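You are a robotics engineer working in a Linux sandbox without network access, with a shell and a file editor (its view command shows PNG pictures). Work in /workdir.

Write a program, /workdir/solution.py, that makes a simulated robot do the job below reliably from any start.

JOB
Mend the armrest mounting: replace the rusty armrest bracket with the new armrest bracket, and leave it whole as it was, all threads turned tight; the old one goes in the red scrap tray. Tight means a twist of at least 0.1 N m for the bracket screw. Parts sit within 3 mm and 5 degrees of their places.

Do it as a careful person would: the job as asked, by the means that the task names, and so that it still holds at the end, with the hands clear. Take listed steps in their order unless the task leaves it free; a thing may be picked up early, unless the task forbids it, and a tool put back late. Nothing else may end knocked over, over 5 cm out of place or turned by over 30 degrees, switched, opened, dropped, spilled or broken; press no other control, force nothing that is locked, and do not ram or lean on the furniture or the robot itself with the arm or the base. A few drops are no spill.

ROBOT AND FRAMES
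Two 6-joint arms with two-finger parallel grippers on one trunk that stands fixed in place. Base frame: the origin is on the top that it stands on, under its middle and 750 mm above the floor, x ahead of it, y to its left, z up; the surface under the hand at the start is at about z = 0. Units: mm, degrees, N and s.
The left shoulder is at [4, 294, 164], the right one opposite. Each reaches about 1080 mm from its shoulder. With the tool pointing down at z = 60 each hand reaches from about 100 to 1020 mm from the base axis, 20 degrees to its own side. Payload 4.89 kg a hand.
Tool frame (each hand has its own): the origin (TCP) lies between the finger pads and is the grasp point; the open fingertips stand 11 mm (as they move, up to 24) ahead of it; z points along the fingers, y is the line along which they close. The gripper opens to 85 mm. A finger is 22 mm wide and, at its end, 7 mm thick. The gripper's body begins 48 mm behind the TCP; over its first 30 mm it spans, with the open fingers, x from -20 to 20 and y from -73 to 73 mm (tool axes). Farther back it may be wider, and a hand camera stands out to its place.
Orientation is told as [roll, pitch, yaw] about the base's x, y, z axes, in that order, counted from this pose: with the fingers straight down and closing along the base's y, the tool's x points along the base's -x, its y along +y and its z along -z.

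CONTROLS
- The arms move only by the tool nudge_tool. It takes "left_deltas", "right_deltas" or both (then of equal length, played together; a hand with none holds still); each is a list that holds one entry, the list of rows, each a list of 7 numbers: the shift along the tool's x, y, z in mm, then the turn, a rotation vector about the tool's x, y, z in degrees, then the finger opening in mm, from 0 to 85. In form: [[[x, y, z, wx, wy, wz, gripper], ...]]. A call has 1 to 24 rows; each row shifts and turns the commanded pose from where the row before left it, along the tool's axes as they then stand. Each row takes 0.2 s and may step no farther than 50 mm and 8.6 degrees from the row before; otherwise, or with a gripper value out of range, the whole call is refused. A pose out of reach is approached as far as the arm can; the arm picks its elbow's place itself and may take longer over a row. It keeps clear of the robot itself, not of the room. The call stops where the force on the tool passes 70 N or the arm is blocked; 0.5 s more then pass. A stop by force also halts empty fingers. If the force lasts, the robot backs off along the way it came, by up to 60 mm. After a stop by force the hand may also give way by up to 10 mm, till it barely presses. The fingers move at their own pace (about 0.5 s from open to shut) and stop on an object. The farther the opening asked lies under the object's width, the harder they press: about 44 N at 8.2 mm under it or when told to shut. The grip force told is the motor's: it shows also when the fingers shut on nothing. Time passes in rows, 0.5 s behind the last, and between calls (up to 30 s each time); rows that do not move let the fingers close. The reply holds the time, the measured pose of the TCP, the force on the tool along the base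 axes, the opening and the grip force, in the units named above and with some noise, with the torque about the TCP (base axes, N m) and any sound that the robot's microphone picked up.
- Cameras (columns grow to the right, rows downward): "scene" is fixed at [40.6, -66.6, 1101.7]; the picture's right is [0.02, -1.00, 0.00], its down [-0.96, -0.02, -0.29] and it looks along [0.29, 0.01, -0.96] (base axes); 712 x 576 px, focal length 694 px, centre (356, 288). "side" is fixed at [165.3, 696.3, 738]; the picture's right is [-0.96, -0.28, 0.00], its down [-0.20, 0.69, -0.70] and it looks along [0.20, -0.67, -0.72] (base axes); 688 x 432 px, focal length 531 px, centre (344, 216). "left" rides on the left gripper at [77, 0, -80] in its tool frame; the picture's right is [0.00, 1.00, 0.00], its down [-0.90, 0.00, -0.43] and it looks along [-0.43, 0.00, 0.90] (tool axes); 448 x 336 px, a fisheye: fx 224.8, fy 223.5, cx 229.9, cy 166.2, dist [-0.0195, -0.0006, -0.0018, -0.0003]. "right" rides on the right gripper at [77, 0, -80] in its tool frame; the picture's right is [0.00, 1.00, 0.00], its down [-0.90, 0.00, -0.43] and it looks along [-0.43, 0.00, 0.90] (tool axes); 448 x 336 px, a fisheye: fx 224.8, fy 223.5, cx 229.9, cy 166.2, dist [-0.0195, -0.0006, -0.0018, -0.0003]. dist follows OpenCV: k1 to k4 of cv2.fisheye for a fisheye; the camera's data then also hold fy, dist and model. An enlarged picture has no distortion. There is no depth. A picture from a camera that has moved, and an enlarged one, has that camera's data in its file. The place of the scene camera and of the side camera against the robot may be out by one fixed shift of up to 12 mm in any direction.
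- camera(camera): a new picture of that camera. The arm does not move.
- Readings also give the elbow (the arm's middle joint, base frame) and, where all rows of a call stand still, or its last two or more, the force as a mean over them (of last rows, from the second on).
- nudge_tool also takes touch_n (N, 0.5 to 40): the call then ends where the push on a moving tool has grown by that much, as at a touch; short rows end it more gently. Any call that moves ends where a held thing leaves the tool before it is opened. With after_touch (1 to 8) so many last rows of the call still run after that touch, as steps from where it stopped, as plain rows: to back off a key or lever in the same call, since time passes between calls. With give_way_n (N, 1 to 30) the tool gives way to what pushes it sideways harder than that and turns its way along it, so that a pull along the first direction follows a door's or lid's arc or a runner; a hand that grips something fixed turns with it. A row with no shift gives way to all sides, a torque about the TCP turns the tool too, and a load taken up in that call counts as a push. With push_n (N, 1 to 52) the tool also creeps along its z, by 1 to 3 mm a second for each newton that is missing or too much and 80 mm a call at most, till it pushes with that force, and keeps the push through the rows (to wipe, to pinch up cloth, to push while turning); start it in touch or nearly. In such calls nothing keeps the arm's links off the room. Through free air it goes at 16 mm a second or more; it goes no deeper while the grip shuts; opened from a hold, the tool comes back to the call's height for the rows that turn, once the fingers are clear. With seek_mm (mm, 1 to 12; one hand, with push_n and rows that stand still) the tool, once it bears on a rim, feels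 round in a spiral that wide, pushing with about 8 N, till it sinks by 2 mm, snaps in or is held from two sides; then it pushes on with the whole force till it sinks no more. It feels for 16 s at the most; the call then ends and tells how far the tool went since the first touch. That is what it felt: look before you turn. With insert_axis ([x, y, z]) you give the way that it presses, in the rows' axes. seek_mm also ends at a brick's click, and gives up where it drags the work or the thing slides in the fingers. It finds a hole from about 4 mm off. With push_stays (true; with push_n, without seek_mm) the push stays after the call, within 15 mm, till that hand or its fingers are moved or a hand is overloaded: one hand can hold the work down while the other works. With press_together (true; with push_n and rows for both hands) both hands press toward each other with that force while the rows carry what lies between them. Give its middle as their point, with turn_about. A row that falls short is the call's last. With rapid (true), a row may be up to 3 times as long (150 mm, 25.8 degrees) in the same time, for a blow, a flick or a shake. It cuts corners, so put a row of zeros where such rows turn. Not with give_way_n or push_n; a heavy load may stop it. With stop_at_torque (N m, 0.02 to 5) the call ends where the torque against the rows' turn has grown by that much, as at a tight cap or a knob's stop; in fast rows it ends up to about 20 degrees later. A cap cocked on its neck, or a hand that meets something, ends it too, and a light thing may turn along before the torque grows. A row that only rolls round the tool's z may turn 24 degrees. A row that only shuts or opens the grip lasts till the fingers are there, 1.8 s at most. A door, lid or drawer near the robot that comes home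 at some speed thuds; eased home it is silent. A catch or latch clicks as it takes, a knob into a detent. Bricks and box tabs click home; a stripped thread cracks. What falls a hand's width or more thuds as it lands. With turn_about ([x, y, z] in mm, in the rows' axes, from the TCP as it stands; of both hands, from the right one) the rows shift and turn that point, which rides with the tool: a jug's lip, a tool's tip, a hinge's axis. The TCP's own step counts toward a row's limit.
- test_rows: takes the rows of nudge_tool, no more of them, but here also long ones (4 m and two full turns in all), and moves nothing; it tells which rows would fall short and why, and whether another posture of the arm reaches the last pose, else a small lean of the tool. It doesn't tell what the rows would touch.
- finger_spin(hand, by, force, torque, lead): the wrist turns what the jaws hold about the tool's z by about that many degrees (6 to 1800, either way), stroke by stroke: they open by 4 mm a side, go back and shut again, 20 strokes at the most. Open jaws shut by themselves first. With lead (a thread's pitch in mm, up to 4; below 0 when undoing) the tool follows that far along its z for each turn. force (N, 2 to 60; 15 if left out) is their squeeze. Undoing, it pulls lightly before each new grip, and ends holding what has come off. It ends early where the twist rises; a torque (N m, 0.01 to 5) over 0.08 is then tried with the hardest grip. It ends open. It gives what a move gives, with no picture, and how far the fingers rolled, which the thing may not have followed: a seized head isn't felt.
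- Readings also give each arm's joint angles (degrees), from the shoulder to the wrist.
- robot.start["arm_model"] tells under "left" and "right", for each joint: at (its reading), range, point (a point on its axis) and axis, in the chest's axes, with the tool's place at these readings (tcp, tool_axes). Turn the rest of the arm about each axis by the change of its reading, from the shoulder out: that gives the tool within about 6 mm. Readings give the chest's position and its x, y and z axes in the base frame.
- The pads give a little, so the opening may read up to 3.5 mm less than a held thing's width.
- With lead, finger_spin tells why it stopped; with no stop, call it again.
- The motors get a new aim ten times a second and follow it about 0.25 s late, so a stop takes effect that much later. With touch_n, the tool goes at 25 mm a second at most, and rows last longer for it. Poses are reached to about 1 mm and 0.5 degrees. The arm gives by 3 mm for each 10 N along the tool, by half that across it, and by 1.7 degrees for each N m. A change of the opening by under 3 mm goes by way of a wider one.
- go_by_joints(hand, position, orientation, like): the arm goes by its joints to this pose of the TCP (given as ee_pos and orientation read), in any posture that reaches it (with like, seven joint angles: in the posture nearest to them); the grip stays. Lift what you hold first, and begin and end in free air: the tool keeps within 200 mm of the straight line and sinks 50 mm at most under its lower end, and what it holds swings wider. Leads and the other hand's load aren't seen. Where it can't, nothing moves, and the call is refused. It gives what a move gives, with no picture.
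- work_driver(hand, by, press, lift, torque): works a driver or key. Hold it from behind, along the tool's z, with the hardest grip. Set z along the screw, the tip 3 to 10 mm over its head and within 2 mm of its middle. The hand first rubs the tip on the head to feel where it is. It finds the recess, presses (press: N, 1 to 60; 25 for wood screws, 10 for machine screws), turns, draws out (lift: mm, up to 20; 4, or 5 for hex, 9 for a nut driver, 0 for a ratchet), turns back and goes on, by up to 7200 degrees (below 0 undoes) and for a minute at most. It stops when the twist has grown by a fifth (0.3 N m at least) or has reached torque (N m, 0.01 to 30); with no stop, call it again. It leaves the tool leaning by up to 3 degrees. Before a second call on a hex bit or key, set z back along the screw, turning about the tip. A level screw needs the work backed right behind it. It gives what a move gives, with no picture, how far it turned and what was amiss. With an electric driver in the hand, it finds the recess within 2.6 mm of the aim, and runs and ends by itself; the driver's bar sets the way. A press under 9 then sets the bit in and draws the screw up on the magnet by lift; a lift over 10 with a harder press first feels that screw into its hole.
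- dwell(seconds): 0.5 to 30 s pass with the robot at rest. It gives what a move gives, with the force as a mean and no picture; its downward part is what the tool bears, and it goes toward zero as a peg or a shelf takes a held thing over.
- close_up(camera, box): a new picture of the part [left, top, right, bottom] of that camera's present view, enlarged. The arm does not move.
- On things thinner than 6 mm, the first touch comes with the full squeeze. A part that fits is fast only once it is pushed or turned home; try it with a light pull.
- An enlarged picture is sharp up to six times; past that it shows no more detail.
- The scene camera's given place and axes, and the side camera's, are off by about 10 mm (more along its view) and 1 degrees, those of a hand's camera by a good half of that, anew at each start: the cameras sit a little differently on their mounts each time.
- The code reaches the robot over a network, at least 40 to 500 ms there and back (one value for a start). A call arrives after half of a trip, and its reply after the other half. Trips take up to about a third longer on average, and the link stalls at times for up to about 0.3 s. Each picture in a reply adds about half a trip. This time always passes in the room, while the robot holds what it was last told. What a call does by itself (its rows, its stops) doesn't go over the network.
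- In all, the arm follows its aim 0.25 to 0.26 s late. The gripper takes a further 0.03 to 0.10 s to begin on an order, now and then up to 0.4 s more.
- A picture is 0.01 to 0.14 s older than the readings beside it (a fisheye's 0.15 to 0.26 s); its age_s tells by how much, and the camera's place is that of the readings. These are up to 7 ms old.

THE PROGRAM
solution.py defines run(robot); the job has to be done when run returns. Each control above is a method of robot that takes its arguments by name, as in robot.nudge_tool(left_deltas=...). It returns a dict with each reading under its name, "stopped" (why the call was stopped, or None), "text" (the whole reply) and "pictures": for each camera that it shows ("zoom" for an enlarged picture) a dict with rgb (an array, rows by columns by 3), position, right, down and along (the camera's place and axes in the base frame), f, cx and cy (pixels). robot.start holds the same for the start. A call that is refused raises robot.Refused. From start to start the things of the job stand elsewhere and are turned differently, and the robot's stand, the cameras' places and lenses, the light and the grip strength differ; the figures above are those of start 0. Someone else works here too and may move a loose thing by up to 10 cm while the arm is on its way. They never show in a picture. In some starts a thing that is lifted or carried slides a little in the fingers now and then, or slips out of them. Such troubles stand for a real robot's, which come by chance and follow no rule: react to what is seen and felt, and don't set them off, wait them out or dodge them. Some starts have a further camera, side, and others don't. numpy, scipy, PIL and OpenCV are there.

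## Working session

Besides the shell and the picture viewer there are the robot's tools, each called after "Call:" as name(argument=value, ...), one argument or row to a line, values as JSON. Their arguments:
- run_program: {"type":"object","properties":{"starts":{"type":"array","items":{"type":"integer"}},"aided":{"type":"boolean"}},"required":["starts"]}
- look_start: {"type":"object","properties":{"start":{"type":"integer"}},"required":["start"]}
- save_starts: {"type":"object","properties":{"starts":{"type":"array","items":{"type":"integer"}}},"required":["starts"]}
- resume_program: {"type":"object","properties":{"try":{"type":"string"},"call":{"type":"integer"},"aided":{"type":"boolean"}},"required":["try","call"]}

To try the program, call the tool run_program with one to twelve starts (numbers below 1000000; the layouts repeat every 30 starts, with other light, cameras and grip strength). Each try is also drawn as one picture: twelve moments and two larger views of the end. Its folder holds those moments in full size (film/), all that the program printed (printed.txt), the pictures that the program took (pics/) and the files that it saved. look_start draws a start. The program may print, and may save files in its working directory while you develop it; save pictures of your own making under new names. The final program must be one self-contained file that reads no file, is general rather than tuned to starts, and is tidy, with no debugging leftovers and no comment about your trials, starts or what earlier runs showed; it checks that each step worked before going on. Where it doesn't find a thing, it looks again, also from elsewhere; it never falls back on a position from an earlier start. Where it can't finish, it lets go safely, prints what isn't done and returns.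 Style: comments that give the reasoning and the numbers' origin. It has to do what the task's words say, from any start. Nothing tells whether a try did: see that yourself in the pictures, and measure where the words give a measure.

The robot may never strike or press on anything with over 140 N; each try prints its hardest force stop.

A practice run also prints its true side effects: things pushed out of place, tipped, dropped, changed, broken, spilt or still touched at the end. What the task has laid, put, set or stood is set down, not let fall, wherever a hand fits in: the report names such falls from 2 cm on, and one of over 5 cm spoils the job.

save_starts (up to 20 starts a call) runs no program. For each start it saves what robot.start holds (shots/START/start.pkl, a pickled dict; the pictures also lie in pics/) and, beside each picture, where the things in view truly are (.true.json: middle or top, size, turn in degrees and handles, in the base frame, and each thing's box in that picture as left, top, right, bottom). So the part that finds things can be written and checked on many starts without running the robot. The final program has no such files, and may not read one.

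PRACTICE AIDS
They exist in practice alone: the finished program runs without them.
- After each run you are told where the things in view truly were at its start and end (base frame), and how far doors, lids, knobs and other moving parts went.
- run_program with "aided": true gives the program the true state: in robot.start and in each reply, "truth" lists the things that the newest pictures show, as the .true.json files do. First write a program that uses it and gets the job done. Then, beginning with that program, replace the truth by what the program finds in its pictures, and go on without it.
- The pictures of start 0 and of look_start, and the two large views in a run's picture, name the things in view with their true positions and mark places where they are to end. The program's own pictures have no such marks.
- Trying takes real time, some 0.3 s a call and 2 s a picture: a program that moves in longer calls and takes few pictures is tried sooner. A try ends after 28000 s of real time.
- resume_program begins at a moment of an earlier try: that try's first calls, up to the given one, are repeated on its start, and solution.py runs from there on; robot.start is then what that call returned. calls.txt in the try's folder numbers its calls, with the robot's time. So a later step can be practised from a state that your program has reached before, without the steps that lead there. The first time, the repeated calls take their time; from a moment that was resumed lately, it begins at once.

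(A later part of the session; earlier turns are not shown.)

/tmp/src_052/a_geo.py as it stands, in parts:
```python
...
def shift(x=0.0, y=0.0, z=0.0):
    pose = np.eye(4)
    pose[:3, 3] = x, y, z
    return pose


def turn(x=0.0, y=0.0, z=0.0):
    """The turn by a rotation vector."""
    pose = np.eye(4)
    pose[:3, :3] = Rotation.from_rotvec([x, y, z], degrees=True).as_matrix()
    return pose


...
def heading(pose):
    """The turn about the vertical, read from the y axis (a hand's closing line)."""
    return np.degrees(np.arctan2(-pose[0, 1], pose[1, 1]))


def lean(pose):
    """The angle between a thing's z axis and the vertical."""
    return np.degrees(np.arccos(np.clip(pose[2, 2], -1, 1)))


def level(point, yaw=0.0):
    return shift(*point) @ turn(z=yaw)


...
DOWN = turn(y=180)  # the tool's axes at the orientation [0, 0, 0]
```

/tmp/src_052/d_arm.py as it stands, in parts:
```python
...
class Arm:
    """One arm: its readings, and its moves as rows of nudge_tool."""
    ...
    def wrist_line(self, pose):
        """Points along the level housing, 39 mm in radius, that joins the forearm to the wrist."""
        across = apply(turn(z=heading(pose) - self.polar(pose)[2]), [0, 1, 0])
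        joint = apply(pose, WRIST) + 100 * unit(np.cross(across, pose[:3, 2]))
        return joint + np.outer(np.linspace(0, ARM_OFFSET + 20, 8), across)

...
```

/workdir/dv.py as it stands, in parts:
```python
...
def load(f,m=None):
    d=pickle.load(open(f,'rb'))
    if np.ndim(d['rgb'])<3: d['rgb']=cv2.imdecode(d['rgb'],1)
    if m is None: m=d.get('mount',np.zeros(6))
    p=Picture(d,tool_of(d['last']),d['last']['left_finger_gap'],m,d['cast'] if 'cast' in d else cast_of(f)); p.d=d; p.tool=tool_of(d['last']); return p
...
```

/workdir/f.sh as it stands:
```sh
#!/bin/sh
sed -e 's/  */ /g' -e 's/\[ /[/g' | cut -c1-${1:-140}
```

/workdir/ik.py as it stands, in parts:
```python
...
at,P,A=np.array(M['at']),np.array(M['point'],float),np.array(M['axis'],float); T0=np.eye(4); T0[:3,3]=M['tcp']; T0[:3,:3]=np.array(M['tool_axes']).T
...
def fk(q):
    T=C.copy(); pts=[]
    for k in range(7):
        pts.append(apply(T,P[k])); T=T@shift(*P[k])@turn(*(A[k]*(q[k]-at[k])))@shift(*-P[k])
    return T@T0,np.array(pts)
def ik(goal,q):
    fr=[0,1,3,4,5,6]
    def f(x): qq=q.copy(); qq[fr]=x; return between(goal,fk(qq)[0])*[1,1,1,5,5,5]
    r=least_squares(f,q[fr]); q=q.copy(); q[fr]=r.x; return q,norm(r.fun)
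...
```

Call:
run_program(
  starts=[222,226,231,223],
  aided=true,
)

```text
start 222: the program ran to its end; ended at 378 s after 264 calls; force stops 0; side effects: ts bracket l is still touched; ts bracket l does not stay where it was left; ts cover l does not stay where it was left; picture: runs/054_start222/film.png
truly, at the start (base frame, mm): armrest bracket middle [246.0, 204.0, 37.0], turned -74.0 degrees; armrest bracket middle [405.0, -330.0, 79.0], turned 90.0 degrees; screw cover middle [405.0, 5.0, 84.0], turned -90.0 degrees; screw cover middle [405.0, -305.0, 84.0], turned -90.0 degrees; rusty armrest bracket middle [405.0, 30.0, 79.0], turned -90.0 degrees; scrap top [327.0, 393.0, 4.0], turned -90.0 degrees; seat leaflet middle [595.0, 306.0, 133.0], turned -90.0 degrees; typist seat middle [405.0, -150.0, 43.0], turned -90.0 degrees; screw block middle [465.0, 190.0, 6.0], turned -90.0 degrees; red scrap tray middle [327.0, 393.0, 13.0], turned -90.0 degrees; bracket rest middle [246.0, 204.0, 14.0], turned -74.0 degrees; cross screwdriver middle [325.0, 536.0, 101.0], turned 3.0 degrees; electric cross screwdriver middle [241.0, 532.0, 159.0], turned 3.0 degrees
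truly, at the end (base frame, mm): armrest bracket middle [402.0, 31.0, 119.0], turned -89.0 degrees; armrest bracket middle [405.0, -324.0, 75.0], turned 90.0 degrees; screw cover middle [443.0, -100.0, 93.0], turned -89.0 degrees; screw cover middle [405.0, -300.0, 81.0], turned -90.0 degrees; rusty armrest bracket middle [326.0, 390.0, 21.0], turned 90.0 degrees; scrap top [327.0, 393.0, 4.0], turned -90.0 degrees; screw block middle [465.0, 190.0, 6.0], turned -90.0 degrees; typist seat middle [403.0, -142.0, 54.0], turned -90.0 degrees; bracket rest middle [246.0, 204.0, 14.0], turned -74.0 degrees; seat leaflet middle [595.0, 306.0, 133.0], turned -90.0 degrees; red scrap tray middle [327.0, 393.0, 13.0], turned -90.0 degrees
truly, parts that move: way bar (green end pushed in: it drives in; red: o slides from -5 (shut) to 5 (open) mm: -5 at the start, -5 to -5 on the way, -5 at the end; electric cross screwdriver shaft turns from 0 (shut) to 360 (open) degrees: 0 at the start, 0 to 14827.7 on the way, 14827.7 at the end
trouble: the new bracket stopped 25.2 mm short of its place   [t 375, call 261]
stopped: the new bracket stopped 25.2 mm short of its place   [t 378, call 263]
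not done: the new bracket on the pins   [t 378, call 263]

start 226: the program ran to its end; ended at 379 s after 252 calls; force stops 0; side effects: none; picture: runs/054_start226/film.png
truly, at the start (base frame, mm): armrest bracket middle [153.0, 222.0, 37.0], turned -86.0 degrees; armrest bracket middle [355.0, -330.0, 79.0], turned 90.0 degrees; screw cover middle [355.0, 5.0, 84.0], turned -90.0 degrees; screw cover middle [355.0, -305.0, 84.0], turned -90.0 degrees; rusty armrest bracket middle [355.0, 30.0, 79.0], turned -90.0 degrees; scrap top [260.0, 388.0, 4.0], turned -98.0 degrees; seat leaflet middle [572.0, 324.0, 133.0], turned -90.0 degrees; typist seat middle [355.0, -150.0, 43.0], turned -90.0 degrees; cross screwdriver middle [380.0, 555.0, 101.0], turned 8.0 degrees; electric cross screwdriver middle [297.0, 543.0, 159.0], turned 8.0 degrees; screw block middle [415.0, 190.0, 6.0], turned -90.0 degrees; way bar (green end pushed in: it drives in; red: o middle [296.0, 548.0, 108.0], slid to -5.0 (shut -5.0, open 5.0); tool block middle [339.0, 548.0, 35.0], turned 8.0 degrees; electric cross screwdriver shaft middle [297.0, 543.0, 55.0], turned to 0.0 degrees (shut 0.0, open 360.0); red scrap tray middle [260.0, 388.0, 13.0], turned -98.0 degrees
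truly, at the end (base frame, mm): armrest bracket middle [356.0, 29.0, 79.0], turned -90.0 degrees; armrest bracket middle [355.0, -330.0, 79.0], turned 90.0 degrees; bracket screw middle [416.0, 222.0, 12.0], turned 169.0 degrees; bracket screw middle [415.0, 188.0, 12.0], turned 100.0 degrees; bracket screw middle [416.0, 155.0, 12.0], turned 105.0 degrees; screw cover middle [396.0, -106.0, 79.0], turned -90.0 degrees; screw cover middle [355.0, -305.0, 84.0], turned -90.0 degrees; rusty armrest bracket middle [259.0, 388.0, 21.0], turned 83.0 degrees; scrap top [260.0, 388.0, 4.0], turned -98.0 degrees; typist seat middle [355.0, -150.0, 43.0], turned -90.0 degrees; screw block middle [415.0, 189.0, 6.0], turned -90.0 degrees; bracket rest middle [153.0, 222.0, 14.0], turned -86.0 degrees; seat leaflet middle [572.0, 324.0, 133.0], turned -90.0 degrees
truly, parts that move: way bar (green end pushed in: it drives in; red: o slides from -5 (shut) to 5 (open) mm: -5 at the start, -5 to -5 on the way, -5 at the end; electric cross screwdriver shaft turns from 0 (shut) to 360 (open) degrees: 0 at the start, 0 to 14773.5 on the way, 14773.4 at the end

start 231: the program ran to its end; ended at 457 s after 273 calls; force stops 0; side effects: none; picture: runs/054_start231/film.png
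truly, at the start (base frame, mm): armrest bracket middle [243.0, 194.0, 37.0], turned -129.0 degrees; armrest bracket middle [405.0, -330.0, 79.0], turned 90.0 degrees; screw cover middle [405.0, 5.0, 84.0], turned -90.0 degrees; screw cover middle [405.0, -305.0, 84.0], turned -90.0 degrees; rusty armrest bracket middle [405.0, 30.0, 79.0], turned -90.0 degrees; scrap top [339.0, 405.0, 4.0], turned -85.0 degrees; seat leaflet middle [609.0, 345.0, 133.0], turned -90.0 degrees; screw block middle [465.0, 190.0, 6.0], turned -90.0 degrees; typist seat middle [405.0, -150.0, 43.0], turned -90.0 degrees; cross screwdriver middle [407.0, 555.0, 101.0], turned -1.0 degrees; red scrap tray middle [339.0, 405.0, 13.0], turned -85.0 degrees; electric cross screwdriver middle [323.0, 557.0, 159.0], turned -1.0 degrees; way bar (green end pushed in: it drives in; red: o middle [323.0, 562.0, 108.0], slid to -5.0 (shut -5.0, open 5.0); tool block middle [366.0, 556.0, 35.0], turned -1.0 degrees
truly, at the end (base frame, mm): armrest bracket middle [403.0, 62.0, 54.0], turned -85.0 degrees; armrest bracket middle [405.0, -336.0, 79.0], turned 90.0 degrees; bracket screw middle [465.0, 225.0, 12.0], turned 61.0 degrees; bracket screw middle [464.0, 191.0, 12.0], turned 165.0 degrees; bracket screw middle [465.0, 156.0, 12.0], turned -160.0 degrees; screw cover middle [445.0, -110.0, 79.0], turned -90.0 degrees; screw cover middle [405.0, -311.0, 84.0], turned -90.0 degrees; rusty armrest bracket middle [339.0, 405.0, 21.0], turned 95.0 degrees; scrap top [339.0, 405.0, 4.0], turned -85.0 degrees; typist seat middle [405.0, -156.0, 43.0], turned -90.0 degrees
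truly, parts that move: way bar (green end pushed in: it drives in; red: o slides from -5 (shut) to 5 (open) mm: -5 at the start, -5 to -5 on the way, -5 at the end; electric cross screwdriver shaft turns from 0 (shut) to 360 (open) degrees: 0 at the start, -0.1 to 15173.8 on the way, 15173.5 at the end
trouble: the new bracket is not in its place   [t 453, call 270]
stopped: the new bracket is not in its place   [t 457, call 272]
not done: the new bracket on the pins   [t 457, call 272]

start 223: the program ran to its end; ended at 442 s after 264 calls; force stops 0; side effects: ts rusty is still touched; picture: runs/054_start223/film.png
truly, at the start (base frame, mm): armrest bracket middle [175.0, 75.0, 37.0], turned -83.0 degrees; armrest bracket middle [355.0, -430.0, 79.0], turned 90.0 degrees; screw cover middle [355.0, -95.0, 84.0], turned -90.0 degrees; screw cover middle [355.0, -405.0, 84.0], turned -90.0 degrees; rusty armrest bracket middle [355.0, -70.0, 79.0], turned -90.0 degrees; scrap top [273.0, 246.0, 4.0], turned -93.0 degrees; typist seat middle [355.0, -250.0, 43.0], turned -90.0 degrees; seat leaflet middle [563.0, 230.0, 133.0], turned -95.0 degrees; screw block middle [415.0, 90.0, 6.0], turned -90.0 degrees; cross screwdriver middle [343.0, 356.0, 101.0], turned -6.0 degrees; electric cross screwdriver middle [262.0, 362.0, 159.0], turned 9.0 degrees
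truly, at the end (base frame, mm): armrest bracket middle [175.0, 75.0, 37.0], turned -83.0 degrees; armrest bracket middle [355.0, -430.0, 79.0], turned 90.0 degrees; bracket screw middle [415.0, 126.0, 11.0], turned 128.0 degrees; bracket screw middle [417.0, 92.0, 11.0], turned 156.0 degrees; screw cover middle [398.0, -206.0, 79.0], turned -90.0 degrees; screw cover middle [355.0, -405.0, 84.0], turned -90.0 degrees; rusty armrest bracket middle [270.0, 244.0, 76.0], turned 87.0 degrees; scrap top [273.0, 246.0, 4.0], turned -93.0 degrees; red scrap tray middle [273.0, 246.0, 13.0], turned -93.0 degrees; electric cross screwdriver shaft middle [260.0, 359.0, 55.0], turned to 16642.9 degrees (shut 0.0, open 360.0); way bar (green end pushed in: it drives in; red: o middle [262.0, 363.0, 109.0], slid to -5.0 (shut -5.0, open 5.0); tool block middle [303.0, 358.0, 35.0], turned -2.0 degrees; electric cross screwdriver middle [260.0, 357.0, 159.0], turned -17.0 degrees; cross screwdriver middle [343.0, 358.0, 101.0], turned -6.0 degrees; bracket rest middle [175.0, 75.0, 14.0], turned -83.0 degrees; screw block middle [415.0, 91.0, 6.0], turned -90.0 degrees
truly, parts that move: way bar (green end pushed in: it drives in; red: o slides from -5 (shut) to 5 (open) mm: -5 at the start, -5 to -5 on the way, -5 at the end; electric cross screwdriver shaft turns from 0 (shut) to 360 (open) degrees: 0 at the start, 0 to 16642.9 on the way, 16642.9 at the end
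trouble: not seen: electric driver   [t 100, call 69]
trouble: stopped in row 6 (left hand): the arm was blocked (forearm on something outside); the commanded pose is now the measured one   [t 440, call 262]
stopped: stopped in row 6 (left hand): the arm was blocked (forearm on something outside); the commanded pose is now the measured one   [t 442, call 263]
not done: the rusty bracket in the tray; the new bracket on the pins   [t 442, call 263]
```

```bash
cd /workdir; for s in 222 226 231 223; do echo == $s; sed -n '/screw 3 taken out/,$p' runs/054_start$s/dev.txt | ./f.sh 135; done
```

```text
== 222
done: screw 3 taken out [t 283, call 192]
 p048 RUSTY OK [404.8 6.1 75.1] -0.1 [0.98, 0.98] [1.0, 1.0] err [-0.2 1.1 0. ] tilt 0/0
 grip t 293.6 [404.0, 67.7, 90.9] [-0.4, 0.2, 89.9] F [-0.2, -0.1, 0.1] T [0.11, 0.02, 0.04] gap 48.0 
 p049 TRAY OK [326.6 390.9 25. ] -0.3 [0.84, 0.84] [1.0] err [-0.4 -2.1 -0.5] tilt 0/0
 p050 RUSTY OK [325.8 362.7 151.4] -179.8 [0.38, 0.95] [1.0, 1.0] err [0.9 0.7 -0.1] tilt 42/42
 p051 RUSTY OK [327.7 415.9 40.9] 179.5 [0.42, 0.94] [1.0, 1.0] err [0.5 1.5 0.6] tilt 14/13
 touch t 320.2 [325.9, 332.4, 37.6] [0.3, 55.8, -90.2] F [-0.3, 0.3, -2.6] T [-0.04, -0.04, 0.04] gap 48.0 
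 release: off [-0.1 0.8 5.6 -1.2 0. -0.1]
 p052 TRAY OK [327.1 393.4 25. ] -0.3 [0.98, 0.98] [0.6] err [0.1 0.4 -0.5] tilt 0/0
 p053 RUSTY OK [326.7 415.1 13.4] -179.9 [0.67, 0.77] [1.0, 1.0] err [0.8 1. 0.1] tilt 9/9
done: the rusty bracket in the tray [t 331, call 225]
 p054 NEW OK [252.5 180.4 32.6] 15.8 [0.89, 0.9] [1.0, 1.0] err [-0.4 0.5 -0.9] tilt 0/1
 grip t 343.0 [236.0, 240.2, 46.8] [-0.2, 1.4, 105.8] F [0.5, -0.3, 0.0] T [0.11, -0.09, -0.04] gap 48.1 
 p055 BARE OK [404.7 6.4 75. ] 0.0 [0.89, 0.89] [1.0, 1.0] err [-0.3 0.4 0. ] tilt 0/0
 p056 NEW OK [404.3 5.9 84.9] 0.0 [0.34, 0.93] [1.0, 1.0] err [0.3 1.3 -0.4] tilt 15/14
 touch t 355.2 [404.5, 73.4, 111.2] [-0.1, 13.1, 90.0] F [0.3, -1.5, -4.5] T [0.13, -0.01, 0.02] gap 48.1 
 touch t 358.1 [405.6, 72.9, 113.3] [0.3, 13.7, 90.0] F [-0.5, -3.0, -2.6] T [0.04, 0.04, 0.08] gap 48.1 
 touch t 361.2 [403.7, 73.3, 115.4] [-0.1, 14.0, 90.1] F [2.7, -6.9, -7.1] T [-0.04, -0.08, 0.01] gap 48.1 
 touch t 364.5 [404.4, 75.8, 117.0] [0.4, 14.0, 90.1] F [0.4, -4.2, -7.8] T [-0.1, -0.12, 0.04] gap 48.1 
 touch t 367.5 [405.0, 75.3, 118.0] [0.5, 13.4, 90.0] F [-1.6, 5.9, -7.6] T [-0.05, 0.06, -0.11] gap 48.1 
 touch t 370.5 [408.8, 74.6, 118.5] [0.2, 13.2, 89.6] F [0.7, 4.7, -7.7] T [-0.04, 0.24, -0.22] gap 48.1 
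 touch t 374.4 [402.1, 73.4, 118.7] [0.2, 13.5, 90.6] F [3.6, 1.9, -9.9] T [0.06, -0.14, 0.2] gap 48.1 
trouble: the new bracket stopped 25.2 mm short of its place [t 375, call 261]
stopped: the new bracket stopped 25.2 mm short of its place [t 378, call 263]
not done: the new bracket on the pins [t 378, call 263]
== 226
done: screw 3 taken out [t 292, call 192]
 p047 RUSTY OK [354.6 4. 75.3] -0.1 [0.99, 0.99] [1.0, 1.0] err [-0.4 -1. 0.1] tilt 0/0
 grip t 302.8 [354.5, 64.9, 90.1] [-0.2, 0.3, 90.2] F [-1.4, 1.6, 3.5] T [0.0, 0.46, -0.13] gap 48.1 
 p048 TRAY OK [259.2 385.6 25. ] -8.6 [0.9, 0.9] [0.9] err [-0.8 -2.4 -0.5] tilt 0/0
 p049 RUSTY OK [258.1 366.3 199.2] 171.3 [0.98, 0.98] [1.0, 1.0] err [0.4 -0.4 0.5] tilt 1/1
 p050 RUSTY OK [264.2 410.5 61.3] 171.3 [0.93, 0.93] [1.0, 1.0] err [-0.1 -0.3 0.2] tilt 8/7
 touch t 328.3 [256.1, 351.8, 38.9] [-8.0, 1.1, -98.6] F [0.2, -0.3, -2.2] T [-0.17, -0.04, -0.02] gap 48.1 
 release: off [0. -0.6 -0.6 -0.1 0.1 -0.2]
 p051 TRAY OK [259.5 387.6 25. ] -8.6 [0.94, 0.94] [0.6] err [-0.5 -0.4 -0.5] tilt 0/0
 p052 RUSTY OK [261.3 411.4 12.8] 172.6 [0.82, 0.83] [1.0, 1.0] err [-0.8 -0.7 -1. ] tilt 9/7
done: the rusty bracket in the tray [t 339, call 227]
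 p053 NEW OK [154.3 196.7 33.1] 4.1 [0.88, 0.88] [1.0, 1.0] err [-0.5 -0.4 -0.1] tilt 0/1
 grip t 351.9 [149.9, 256.6, 50.0] [-0.3, -9.4, 94.4] F [-0.5, -0.1, -0.2] T [-0.03, 0.16, -0.03] gap 48.1 
 p054 BARE OK [354.3 4. 75. ] -0.0 [0.92, 0.92] [1.0, 1.0] err [-0.8 -1. 0. ] tilt 0/0
 p055 NEW OK [352.4 3.5 103.5] -0.1 [0.82, 0.82] [1.0, 1.0] err [-0.6 -0.5 0.7] tilt 0/0
 touch t 369.9 [355.5, 64.0, 92.3] [-0.2, -9.5, 90.2] F [0.6, 0.2, -3.4] T [0.13, 0.01, -0.01] gap 48.1 
 release: off [0.7 -0.2 0.6 -0.1 -0. -0. ]
 p056 NEW OK [355.1 4. 75.3] -0.0 [0.94, 0.94] [1.0, 1.0] err [-0.9 0. 0.1] tilt 0/1
done: the new bracket on the pins [t 377, call 251]
== 231
done: screw 3 taken out [t 326, call 190]
 p047 RUSTY OK [405.4 6.1 75.2] -0.0 [0.99, 0.99] [1.0, 1.0] err [0.4 1.2 0.1] tilt 0/0
 grip t 338.4 [405.5, 67.3, 91.3] [-0.4, 0.2, 90.2] F [1.1, -0.2, 0.0] T [0.09, -0.22, 0.07] gap 48.3 
 p048 TRAY OK [339.3 403.2 25. ] 4.7 [0.96, 0.96] [1.0] err [0.3 -1.8 -0.5] tilt 0/0
 p049 RUSTY OK [340.4 389. 196.4] -175.3 [0.92, 0.92] [1.0, 1.0] err [0.4 1.2 0.1] tilt 2/2
 p050 RUSTY OK [338.3 429.7 57.8] -175.5 [0.96, 0.96] [1.0, 1.0] err [0.3 0.8 -0.2] tilt 0/0
 touch t 365.6 [342.4, 365.1, 37.4] [-0.7, 2.1, -85.5] F [-0.2, -0.3, -2.6] T [-0.16, 0.0, 0.0] gap 48.3 
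 release: off [0. -0.1 0.2 -0. -0.1 -0.2]
 p051 TRAY OK [338.7 405.4 25. ] 4.7 [1.0, 1.0] [0.7] err [-0.3 0.4 -0.5] tilt 0/0
 p052 RUSTY OK [336.9 429.7 13.5] -175.4 [0.58, 0.87] [1.0, 1.0] err [-0.2 0.8 0.9] tilt 9/10
done: the rusty bracket in the tray [t 377, call 223]
 p053 NEW OK [227.4 175.5 33. ] -39.1 [0.9, 0.9] [1.0, 1.0] err [0.1 0.9 -0.2] tilt 0/0
 grip t 390.2 [266.0, 222.8, 48.2] [-0.2, 0.4, 50.8] F [-1.8, 0.1, 3.8] T [0.14, 0.27, 0.01] gap 47.8 
 p054 BARE OK [405.3 5.8 75. ] -0.0 [0.88, 0.88] [1.0, 1.0] err [0.2 0.8 0. ] tilt 0/0
 p055 NEW OK [406.5 29.5 83.2] -0.2 [0.33, 0.84] [1.0, 1.0] err [0.5 0.7 -0.7] tilt 20/19
 touch t 408.7 [404.2, 54.6, 98.0] [-0.6, 18.7, 90.1] F [0.0, 2.0, -2.7] T [0.04, 0.09, -0.02] gap 47.0 
 release: off [-0.6 -1. 1.3 0.3 -0.1 0.1]
 p056 NEW NONE [405.3 5.8 75. ] -0.0 [0.34, 0.41] [1.0, 0.6] err [2.3 -31.2 25. ] tilt 60/0
 p058 NEW NONE [643.1 268.6 8.9] 87.6 [0.34, 0.42] [1.0, 1.0] err [216.1 207.6 -37. ] tilt 60/9
 p059 NEW NONE [643.1 260.5 8.9] 87.6 [0.35, 0.44] [1.0, 1.0] err [216.1 199.5 -37. ] tilt 60/9
 p060 NEW NONE [643.1 264.3 8.9] 91.4 [0.4, 0.44] [1.0, 1.0] err [216.1 201.8 -37. ] tilt 60/9
 p062 NEW NONE [244.4 -145.2 8.9] -89.5 [0.3, 0.37] [1.0, 1.0] err [-136.6 191. -62. ] tilt 0/9
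 p063 NEW NONE [406.7 -299.9 78.9] 174.3 [0.26, 0.58] [1.0, 1.0] err [-0.7 12.2 8. ] tilt 0/9
 p065 NEW NONE [553.8 338.9 33. ] 72.5 [0.28, 0.33] [1.0, 1.0] err [127. 284.4 -17. ] tilt 60/0
 p066 NEW NONE [523. 305. 78.9] -85.8 [0.2, 0.35] [1.0, 1.0] err [143.9 244.8 33. ] tilt 60/10
 p068 NEW OK [405.4 -310.3 74.9] -179.8 [0.5, 0.62] [1.0, 1.0] err [0.5 0.7 -0.1] tilt 0/0
 p069 NEW OK [405.1 -310.3 75.4] -179.8 [0.62, 0.63] [1.0, 1.0] err [0.2 0.7 0.1] tilt 0/1
trouble: the new bracket is not in its place [t 453, call 270]
stopped: the new bracket is not in its place [t 457, call 272]
not done: the new bracket on the pins [t 457, call 272]
== 223
done: screw 3 taken out [t 399, call 239]
 p074 RUSTY OK [355.4 -94.8 75.4] 0.1 [0.98, 0.98] [1.0, 1.0] err [0.4 0.2 0.2] tilt 0/0
 grip t 412.5 [355.6, -34.3, 90.6] [0.1, 0.0, 90.0] F [0.3, -0.3, -0.7] T [0.01, -0.36, 0.01] gap 47.9 
 p075 TRAY OK [273. 245.4 25. ] -2.7 [0.94, 0.94] [1.0] err [0. -0.6 -0.5] tilt 0/0
 p076 RUSTY OK [272.3 229.6 200.2] 177.3 [0.93, 0.93] [1.0, 1.0] err [1.1 -0.4 -0.1] tilt 1/1
 p077 RUSTY OK [272.6 269.5 59.3] 177.2 [0.92, 0.92] [1.0, 1.0] err [0.4 -0.5 0.2] tilt 0/0
 STOP t 440.4 [269.0, 208.9, 58.5] [0.4, -0.5, -92.7] F [-0.2, 0.7, -5.0] T [-0.2, -0.02, -0.01] gap 47.9 e commanded pose is now the m
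trouble: stopped in row 6 (left hand): the arm was blocked (forearm on something outside); the commanded pose is now the measured one [
stopped: stopped in row 6 (left hand): the arm was blocked (forearm on something outside); the commanded pose is now the measured one [
not done: the rusty bracket in the tray; the new bracket on the pins [t 442, call 263]
```

```bash
cd /workdir; cat ik.py | head -50; python3 - <<'E'
import cv2,numpy as np,glob
F=sorted(glob.glob('/workdir/runs/054_start223/film/*.png')); print(F[-3:]); G=sorted(glob.glob('/workdir/runs/052_start223/film/*.png'))
ims=[cv2.imread(f) for f in (F[-1],G[-2])]; print([i.shape for i in ims])
cv2.imwrite('/workdir/v/a.png',np.hstack([cv2.resize(i,None,fx=760/i.shape[1],fy=760/i.shape[1]) for i in ims]))
E
```

```text
from dv import *
st=pickle.load(open('shots/0/start.pkl','rb')); M=st['arm_model']['left']
at,P,A=np.array(M['at']),np.array(M['point'],float),np.array(M['axis'],float); T0=np.eye(4); T0[:3,3]=M['tcp']; T0[:3,:3]=np.array(M['tool_axes']).T
C=shift(*st['chest position'])
def fk(q):
    T=C.copy(); pts=[]
    for k in range(7):
        pts.append(apply(T,P[k])); T=T@shift(*P[k])@turn(*(A[k]*(q[k]-at[k])))@shift(*-P[k])
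    return T@T0,np.array(pts)
def ik(goal,q):
    fr=[0,1,3,4,5,6]
    def f(x): qq=q.copy(); qq[fr]=x; return between(goal,fk(qq)[0])*[1,1,1,5,5,5]
    r=least_squares(f,q[fr]); q=q.copy(); q[fr]=r.x; return q,norm(r.fun)
if __name__=='__main__':
    print(M['range'],fk(at)[1].round())
    for hole in ((239,5),(339,-95)):
      for yaw in (130,-20,-45,-70,-90,-110,-135):
        q=at.copy(); s=fk(q)[0]
        for u in np.linspace(0,1,12):
            g=level(np.array([*hole,100])*u+s[:3,3]*(1-u),yaw*u)@turn(y=65*u)@DOWN; q,e=ik(g,q)
        print(hole,yaw,q.round(),round(e),fk(q)[1][3:].round().tolist())
['/workdir/runs/054_start223/film/09_311s.png', '/workdir/runs/054_start223/film/10_366s.png', '/workdir/runs/054_start223/film/11_442s.png']
[(400, 640, 3), (400, 640, 3)]
```

View /workdir/v/a.png

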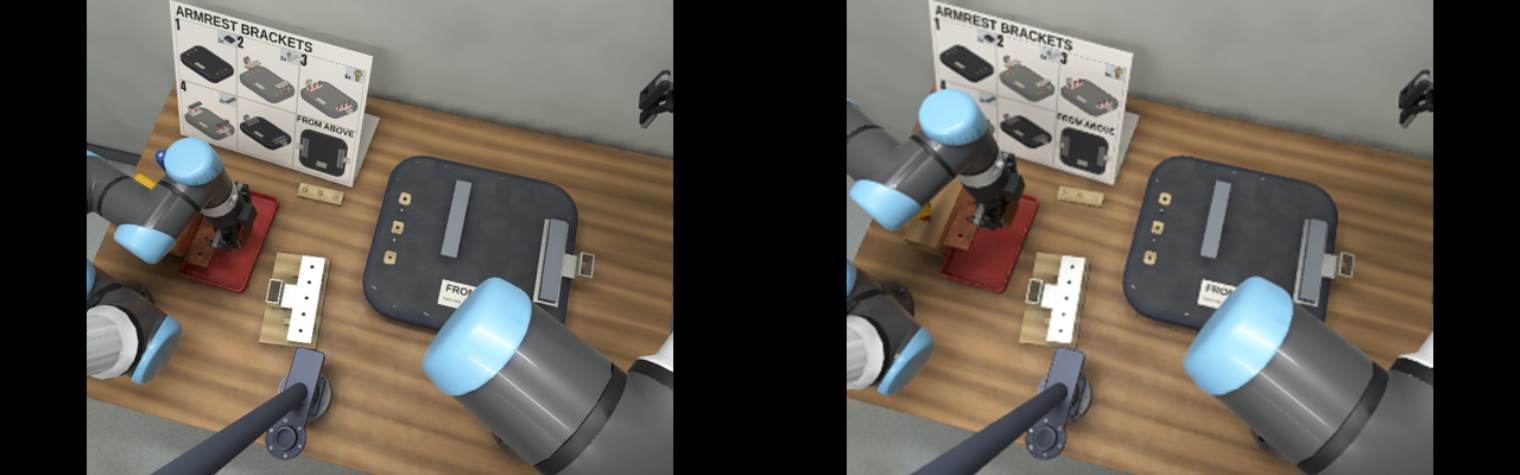

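```bash
cd /workdir; cat > t32.py <<'E'
from ik import *
print(at,P,A,M['tcp'])
def solve(g):
    q=at.copy(); s=fk(q)[0]
    for u in np.linspace(0,1,12): q,e=ik(shift(*(g[:3,3]*u+s[:3,3]*(1-u)))@turn(z=u*heading(g))@DOWN,q)
    return ik(g,q)
if __name__=='__main__':
    g=level([269,209,58.5],-92.7)@DOWN; q,e=solve(g); print(q,e,fk(q)[1].round())
    a=Arm.__new__(Arm); a.foot=np.array([60,420.]); print(a.wrist_line(g))
    L=pickle.load(open('layouts.pkl','rb')); print(type(L), L[13] if not isinstance(L,dict) else L.get(13))
E
python3 t32.py; grep -l "forearm" runs/*/printed.txt
```

```text
[23.95  1.53  0.   86.91 88.44 89.99 23.97] [[ 60.  420.    0. ]
 [  4.  293.9   0. ]
 [  4.  293.9   0. ]
 [ 67.5 409.  424.9]
 [425.7 249.9 435.5]
 [374.1 133.8 435.5]
 [465.5  93.2 335.5]] [[ 0.    0.   -1.  ]
 [ 0.41  0.91  0.  ]
 [ 0.    0.    0.  ]
 [ 0.41  0.91  0.  ]
 [-0.41 -0.91  0.  ]
 [ 0.91 -0.41  0.  ]
 [ 0.    0.    1.  ]] [465.5, 93.2, 193.5]
[ 18.42 -15.99   0.   149.96 133.98  90.   -74.29] 1.5334597590231152e-13 [[ 60. 420. 164.]
 [ 16. 289. 164.]
 [ 16. 289. 164.]
 [-53. 450. 573.]
 [214. 361. 300.]
 [174. 241. 300.]
 [269. 209. 200.]]
[[174.14 240.65 300.5 ]
 [181.1  261.52 300.5 ]
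 [188.07 282.39 300.5 ]
 [195.03 303.26 300.5 ]
 [201.99 324.13 300.5 ]
 [208.96 345.   300.5 ]
 [215.92 365.87 300.5 ]
 [222.88 386.73 300.5 ]]
<class 'dict'> {'armrest bracket': (175.0, 75.0, 37.0, -83.0), 'screw cover': (355.0, -95.0, 84.0, -90.0), 'rusty armrest bracket': (355.0, -70.0, 79.0, -90.0), 'typist seat': (355.0, -250.0, 43.0, -90.0), 'seat leaflet': (563.0, 230.0, 133.0, -95.0), 'screw block': (415.0, 90.0, 6.0, -90.0), 'bracket rest': None, 'electric cross screwdriver': (262.0, 362.0, 159.0, 9.0), 'cross screwdriver': (343.0, 356.0, 101.0, -6.0), 'red scrap tray': (273.0, 246.0, 13.0, -93.0), 'tool block': (303.0, 358.0, 35.0, -2.0)}
runs/039_start15/printed.txt
runs/047_start218/printed.txt
runs/052_start223/printed.txt
runs/054_start223/printed.txt
```

```bash
cd /workdir; python3 - <<'E'
from ik import *
M=pickle.load(open('runs/054_start223/moves.pkl','rb'))
for m in M[-7:]: print(m[8],m[5],m[2][:3,3],m[3][:3,3],m[4][:3,3],round(heading(m[3])),round(180-lean(m[3])),m[9])
for f in sorted(glob.glob('runs/054_start223/p*.pkl')):
    d=pickle.load(open(f,'rb'))
    for t in d['truth'] or []:
        if t['name']=='electric cross screwdriver': print(f[-8:],d['last']['t'],t['centre'],t['yaw'],t['tilt'],t['size'],t.get('foot_top_z'),end=' | ')
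E
echo; grep -B3 forearm runs/039_start15/dev.txt | ./f.sh 150 | head; sed -n '1,/the things found/p' runs/054_start223/dev.txt | ./f.sh 130 | tail -32
```

```text
424.5 9 [294.5 122.  214.2] [269.3  169.62 215.  ] [268.7 168.6 215. ] -93 0 [-0.9, 0.1, -5.4]
429.3 9 [268.7 168.6 215. ] [270.7  209.46  73.4 ] [268.7 208.9  75. ] -93 0 [-0.3, 0.4, -4.8]
431.9 2 [268.7 208.9  75. ] [270.34 209.78  68.01] [271.1 210.5  67.6] -93 1 [-0.5, 0.2, -4.7]
432.9 1 [271.1 210.5  67.6] [270.14 209.8   65.03] [271.2 210.2  65.5] -93 1 [-0.3, -0.4, -5.2]
435.1 7 [271.2 210.2  65.5] [270.14 209.8   58.03] [270.7 210.2  57.4] -93 1 [0.1, -0.4, -5.1]
437.1 6 [270.7 210.2  57.4] [270.14 209.8   51.03] [271.5 210.1  51.3] -93 1 [-0.7, 0.3, -4.4]
441.8 3 [269.  208.9  58.5] [269.  208.9  88.5] [267.8 208.7  88.2] -93 1 [0.1, 0.7, -4.3]
p001.pkl 6.8 [262.0, 362.0, 159.0] 9.0 2 [42.0, 42.0, 134.0] [91.0, 227.0] | p002.pkl 6.8 [262.0, 362.0, 159.0] 9.0 2 [42.0, 42.0, 134.0] [91.0, 227.0] | p003.pkl 11.5 [262.0, 362.0, 159.0] 9.0 2 [42.0, 42.0, 134.0] [91.0, 227.0] | p004.pkl 14.1 [262.0, 362.0, 159.0] 9.0 2 [42.0, 42.0, 134.0] [91.0, 227.0] | p005.pkl 18.8 [262.0, 362.0, 159.0] 9.0 2 [42.0, 42.0, 134.0] [91.0, 227.0] | p006.pkl 21.7 [262.0, 362.0, 159.0] 9.0 2 [42.0, 42.0, 134.0] [91.0, 227.0] | p007.pkl 26.6 [262.0, 362.0, 159.0] 9.0 2 [42.0, 42.0, 134.0] [91.0, 227.0] | p008.pkl 31.2 [262.0, 362.0, 159.0] 9.0 2 [42.0, 42.0, 134.0] [91.0, 227.0] | p009.pkl 34.3 [262.0, 362.0, 159.0] 9.0 2 [42.0, 42.0, 134.0] [91.0, 227.0] | p010.pkl 39.0 [262.0, 362.0, 159.0] 9.0 2 [42.0, 42.0, 134.0] [91.0, 227.0] | p011.pkl 43.3 [262.0, 362.0, 159.0] 9.0 2 [42.0, 42.0, 134.0] [91.0, 227.0] | p012.pkl 43.3 [262.0, 362.0, 159.0] 9.0 2 [42.0, 42.0, 134.0] [91.0, 227.0] | p013.pkl 43.3 [262.0, 362.0, 159.0] 9.0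 2 [42.0, 42.0, 134.0] [91.0, 227.0] | p014.pkl 43.3 [262.0, 362.0, 159.0] 9.0 2 [42.0, 42.0, 134.0] [91.0, 227.0] | p015.pkl 43.3 [262.0, 362.0, 159.0] 9.0 2 [42.0, 42.0, 134.0] [91.0, 227.0] | p016.pkl 43.3 [262.0, 362.0, 159.0] 9.0 2 [42.0, 42.0, 134.0] [91.0, 227.0] | p017.pkl 43.3 [262.0, 362.0, 159.0] 9.0 2 [42.0, 42.0, 134.0] [91.0, 227.0] | p018.pkl 43.3 [262.0, 362.0, 159.0] 9.0 2 [42.0, 42.0, 134.0] [91.0, 227.0] | p019.pkl 43.3 [262.0, 362.0, 159.0] 9.0 2 [42.0, 42.0, 134.0] [91.0, 227.0] | p022.pkl 69.3 [262.0, 362.0, 159.0] 9.0 2 [42.0, 42.0, 134.0] [91.0, 227.0] | p023.pkl 69.3 [262.0, 362.0, 159.0] 9.0 2 [42.0, 42.0, 134.0] [91.0, 227.0] | p024.pkl 69.3 [262.0, 362.0, 159.0] 9.0 2 [42.0, 42.0, 134.0] [91.0, 227.0] | p025.pkl 69.3 [262.0, 362.0, 159.0] 9.0 2 [42.0, 42.0, 134.0] [91.0, 227.0] | p026.pkl 77.5 [262.0, 362.0, 159.0] 9.0 2 [42.0, 42.0, 134.0] [91.0, 227.0] | p027.pkl 81.6 [262.0, 362.0, 159.0] 9.0 2 [42.0, 42.0, 134.0] [91.0, 227.0] | p028.pkl 86.9 [262.0, 362.0, 159.0] 9.0 2 [42.0, 42.0, 134.0] [91.0, 227.0] | p029.pkl 86.9 [262.0, 362.0, 159.0] 9.0 2 [42.0, 42.0, 134.0] [91.0, 227.0] | p030.pkl 86.9 [262.0, 362.0, 159.0] 9.0 2 [42.0, 42.0, 134.0] [91.0, 227.0] | p031.pkl 86.9 [262.0, 362.0, 159.0] 9.0 2 [42.0, 42.0, 134.0] [91.0, 227.0] | p034.pkl 110.5 [262.0, 362.0, 159.0] 9.0 2 [42.0, 42.0, 134.0] [91.0, 227.0] | p035.pkl 110.5 [262.0, 362.0, 159.0] 9.0 2 [42.0, 42.0, 134.0] [91.0, 227.0] | p036.pkl 110.5 [262.0, 362.0, 159.0] 9.0 2 [42.0, 42.0, 134.0] [91.0, 227.0] | p037.pkl 110.5 [262.0, 362.0, 159.0] 9.0 2 [42.0, 42.0, 134.0] [91.0, 227.0] | p039.pkl 123.2 [262.0, 362.0, 159.0] 9.0 2 [42.0, 42.0, 134.0] [91.0, 227.0] | p040.pkl 123.2 [262.0, 362.0, 159.0] 9.0 2 [42.0, 42.0, 134.0] [91.0, 227.0] | p041.pkl 123.2 [262.0, 362.0, 159.0] 9.0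 2 [42.0, 42.0, 134.0] [91.0, 227.0] | p045.pkl 161.3 [262.0, 362.0, 159.0] 9.0 2 [42.0, 42.0, 134.0] [91.0, 227.0] | p046.pkl 180.0 [419.0, 39.0, 382.0] 44.0 2 [42.0, 42.0, 134.0] [314.0, 450.0] | p047.pkl 184.9 [419.0, 39.0, 382.0] 44.0 2 [42.0, 42.0, 134.0] [314.0, 450.0] | p048.pkl 192.6 [344.0, -93.0, 259.0] 0.0 0 [42.0, 42.0, 134.0] [192.0, 326.0] | p049.pkl 195.0 [289.0, -95.0, 242.0] 0.0 0 [42.0, 42.0, 134.0] [175.0, 309.0] | p050.pkl 215.8 [411.0, -94.0, 258.0] 0.0 0 [42.0, 42.0, 134.0] [191.0, 325.0] | p051.pkl 218.2 [355.0, -97.0, 243.0] 0.0 0 [42.0, 42.0, 134.0] [176.0, 310.0] | p052.pkl 238.5 [476.0, -93.0, 257.0] 0.0 0 [42.0, 42.0, 134.0] [190.0, 324.0] | p053.pkl 240.8 [421.0, -94.0, 245.0] 0.0 0 [42.0, 42.0, 134.0] [178.0, 312.0] | p054.pkl 266.4 [275.0, 363.0, 252.0] 11.0 0 [42.0, 42.0, 134.0] [185.0, 319.0] | p055.pkl 271.4 [401.0, 362.0, 452.0] -1.0 1 [42.0, 42.0, 134.0] [385.0, 520.0] | p056.pkl 271.4 [401.0, 362.0, 452.0] -1.0 1 [42.0, 42.0, 134.0] [385.0, 520.0] | p057.pkl 277.3 [271.0, 361.0, 253.0] -2.0 0 [42.0, 42.0, 134.0] [186.0, 320.0] | p058.pkl 279.3 [260.0, 359.0, 234.0] -2.0 0 [42.0, 42.0, 134.0] [167.0, 301.0] | p061.pkl 320.0 [259.0, 359.0, 159.0] -2.0 0 [42.0, 42.0, 134.0] [92.0, 226.0] | p062.pkl 323.3 [259.0, 359.0, 159.0] -2.0 0 [42.0, 42.0, 134.0] [92.0, 226.0] | p063.pkl 332.9 [259.0, 359.0, 159.0] -2.0 0 [42.0, 42.0, 134.0] [92.0, 226.0] | p067.pkl 356.1 [259.0, 359.0, 159.0] -2.0 0 [42.0, 42.0, 134.0] [92.0, 226.0] | p068.pkl 365.5 [259.0, 359.0, 159.0] -2.0 0 [42.0, 42.0, 134.0] [92.0, 226.0] | p074.pkl 404.9 [259.0, 359.0, 159.0] -2.0 0 [42.0, 42.0, 134.0] [92.0, 226.0] | p075.pkl 424.5 [259.0, 359.0, 159.0] -2.0 0 [42.0, 42.0, 134.0] [92.0, 226.0] | p076.pkl 424.5 [259.0, 359.0, 159.0] -2.0 0 [42.0, 42.0, 134.0] [92.0, 226.0]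 | p077.pkl 429.3 [259.0, 359.0, 159.0] -2.0 0 [42.0, 42.0, 134.0] [92.0, 226.0] | p078.pkl 441.8 [260.0, 357.0, 159.0] -17.0 1 [42.0, 42.0, 134.0] [91.0, 227.0] | 
 p008 SCREW OK [238.6 3.4 100.9] 145.8 [0.69, 0.87] [1.0] err [1.1 -0.2 0.5] tilt 7/5
 touch t 274.5 [228.4, 13.4, 102.9] [0.1, 65.1, 145.1] F [-0.3, -0.3, 0.5] T [0.01, -0.03, -0.01] gap 10.5 
 STOP t 280.4 [221.8, 12.0, 110.2] [0.5, 65.3, 145.3] F [-0.3, 0.0, 0.5] T [-0.05, 0.01, 0.0] gap 10.5 e commanded pose is now the measured one
trouble: stopped in row 5 (left hand): the arm was blocked (forearm on something outside); the commanded pose is now the measured one [t 280, call 48]
 p002 BLOCK OK [421.8 88.2 13.2] -89.4 [0.93, 0.93] [1.0] err [6.8 -1.8 1.2] tilt 0/0
 p003 BLOCK OK [420. 89.6 12.7] -89.5 [0.94, 0.94] [1.0] err [5. -0.4 0.7] tilt 0/0
 p004 BLOCK OK [419.8 90.1 13.3] -89.4 [0.64, 0.92] [1.0] err [4.8 0.1 1.3] tilt 0/0
 p005 BLOCK OK [416.3 86.3 13.2] -89.5 [0.36, 0.97] [1.0] err [1.3 -3.7 1.2] tilt 0/0
 p006 BLOCK OK [416.6 85.5 12.2] -89.5 [0.33, 1.0] [1.0] err [1.6 -4.5 0.2] tilt 0/0
 p007 BLOCK OK [418.9 90. 15.6] -89.3 [1.0, 1.0] [1.0] err [3.9 0. 3.6] tilt 0/0
 p008 BLOCK OK [416.5 94.4 13.6] -89.6 [0.26, 0.92] [1.0] err [1.5 4.4 1.6] tilt 0/0
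 p009 BLOCK OK [416.8 94.9 11.7] -89.5 [0.25, 1.0] [1.0] err [1.8 4.9 -0.3] tilt 0/0
 p010 BLOCK OK [420.2 89.7 13.3] -89.4 [0.87, 0.87] [1.0] err [5.2 -0.3 1.3] tilt 0/0
 calib [-0.7 -3.5 -0.6 0.2 0.2 0.5] [415.7 90.1 12. ] 0.97
 p012 COVERED NONE [452.4 258.1 75. ] 87.6 [0.27, 0.4] [1.0, 1.0] err [72.4 329.1 0. ] tilt 0/0
 p013 COVERED NONE [446. 209.2 75. ] 83.8 [0.3, 0.36] [1.0, 1.0] err [66.2 281.9 0. ] tilt 0/0
 p014 COVERED NONE [446.8 208.6 75. ] 83.8 [0.26, 0.37] [1.0, 1.0] err [67. 281.3 0. ] tilt 0/0
 p015 NEW OK [178.8 49.6 32.6] 6.8 [0.8, 0.8] [1.0, 1.0] err [0.8 -0.6 -0.2] tilt 0/1
 p016 TRAY OK [273. 245.9 25. ] -2.7 [0.91, 0.91] [1.0] err [-0. -0.1 -0.5] tilt 0/0
 p017 DRIVER NONE [262.4 364.4 226. ] 21.0 [0.46, 0.46] [1.0] err [2.4 6.4 0. ] tilt None/0
 p018 DRIVER NONE [264.7 343.7 226. ] 21.0 [0.33, 0.43] [1.0] err [4.7 -14.3 0. ] tilt None/0
 p019 DRIVER NONE [264.6 349. 226. ] -21.0 [0.23, 0.37] [1.0] err [4.6 -9. 0. ] tilt None/0
 p021 COVERED OK [356.2 -95.2 75. ] 0.1 [0.79, 0.79] [1.0, 1.0] err [1.2 -0.2 0. ] tilt 0/0
 p023 DRIVER NONE [265.3 361.5 226. ] 9.0 [0.56, 0.56] [1.0] err [5.3 3.5 0. ] tilt None/0
 p024 DRIVER NONE [263.1 361.9 226. ] 9.0 [0.52, 0.56] [1.0] err [3.1 3.9 0. ] tilt None/0
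 p025 DRIVER NONE [263.7 361. 226. ] 9.0 [0.5, 0.57] [1.0] err [3.7 3. 0. ] tilt None/0
 p029 DRIVER NONE [263.5 362.8 226. ] 3.0 [0.57, 0.59] [nan] err [3.5 4.8 0. ] tilt None/0
 p030 DRIVER NONE [264.6 362.1 226. ] 9.0 [0.57, 0.57] [nan] err [4.6 4.1 0. ] tilt None/0
 p031 DRIVER NONE [263.8 363.3 226. ] 3.0 [0.58, 0.6] [nan] err [3.8 5.3 0. ] tilt None/0
trouble: not seen: electric driver [t 100, call 69]
 p035 DRIVER NONE [263.1 363.5 226. ] 21.0 [0.41, 0.46] [1.0] err [3.1 5.5 0. ] tilt None/0
 p036 DRIVER NONE [265.5 344.1 226. ] 21.0 [0.35, 0.51] [1.0] err [5.5 -13.9 0. ] tilt None/0
 p037 DRIVER NONE [263.8 349.9 226. ] 15.0 [0.31, 0.56] [1.0] err [3.8 -8.1 0. ] tilt None/0
 p040 DRIVER NONE [265.4 361.8 226. ] 9.0 [0.57, 0.58] [1.0] err [5.4 3.8 0. ] tilt None/0
 p041 DRIVER OK [264.1 362.9 226. ] 8.9 [0.5, 0.6] [1.0] err [4.1 4.9 0. ] tilt None/0
done: the things found [t 123, call 87]
```

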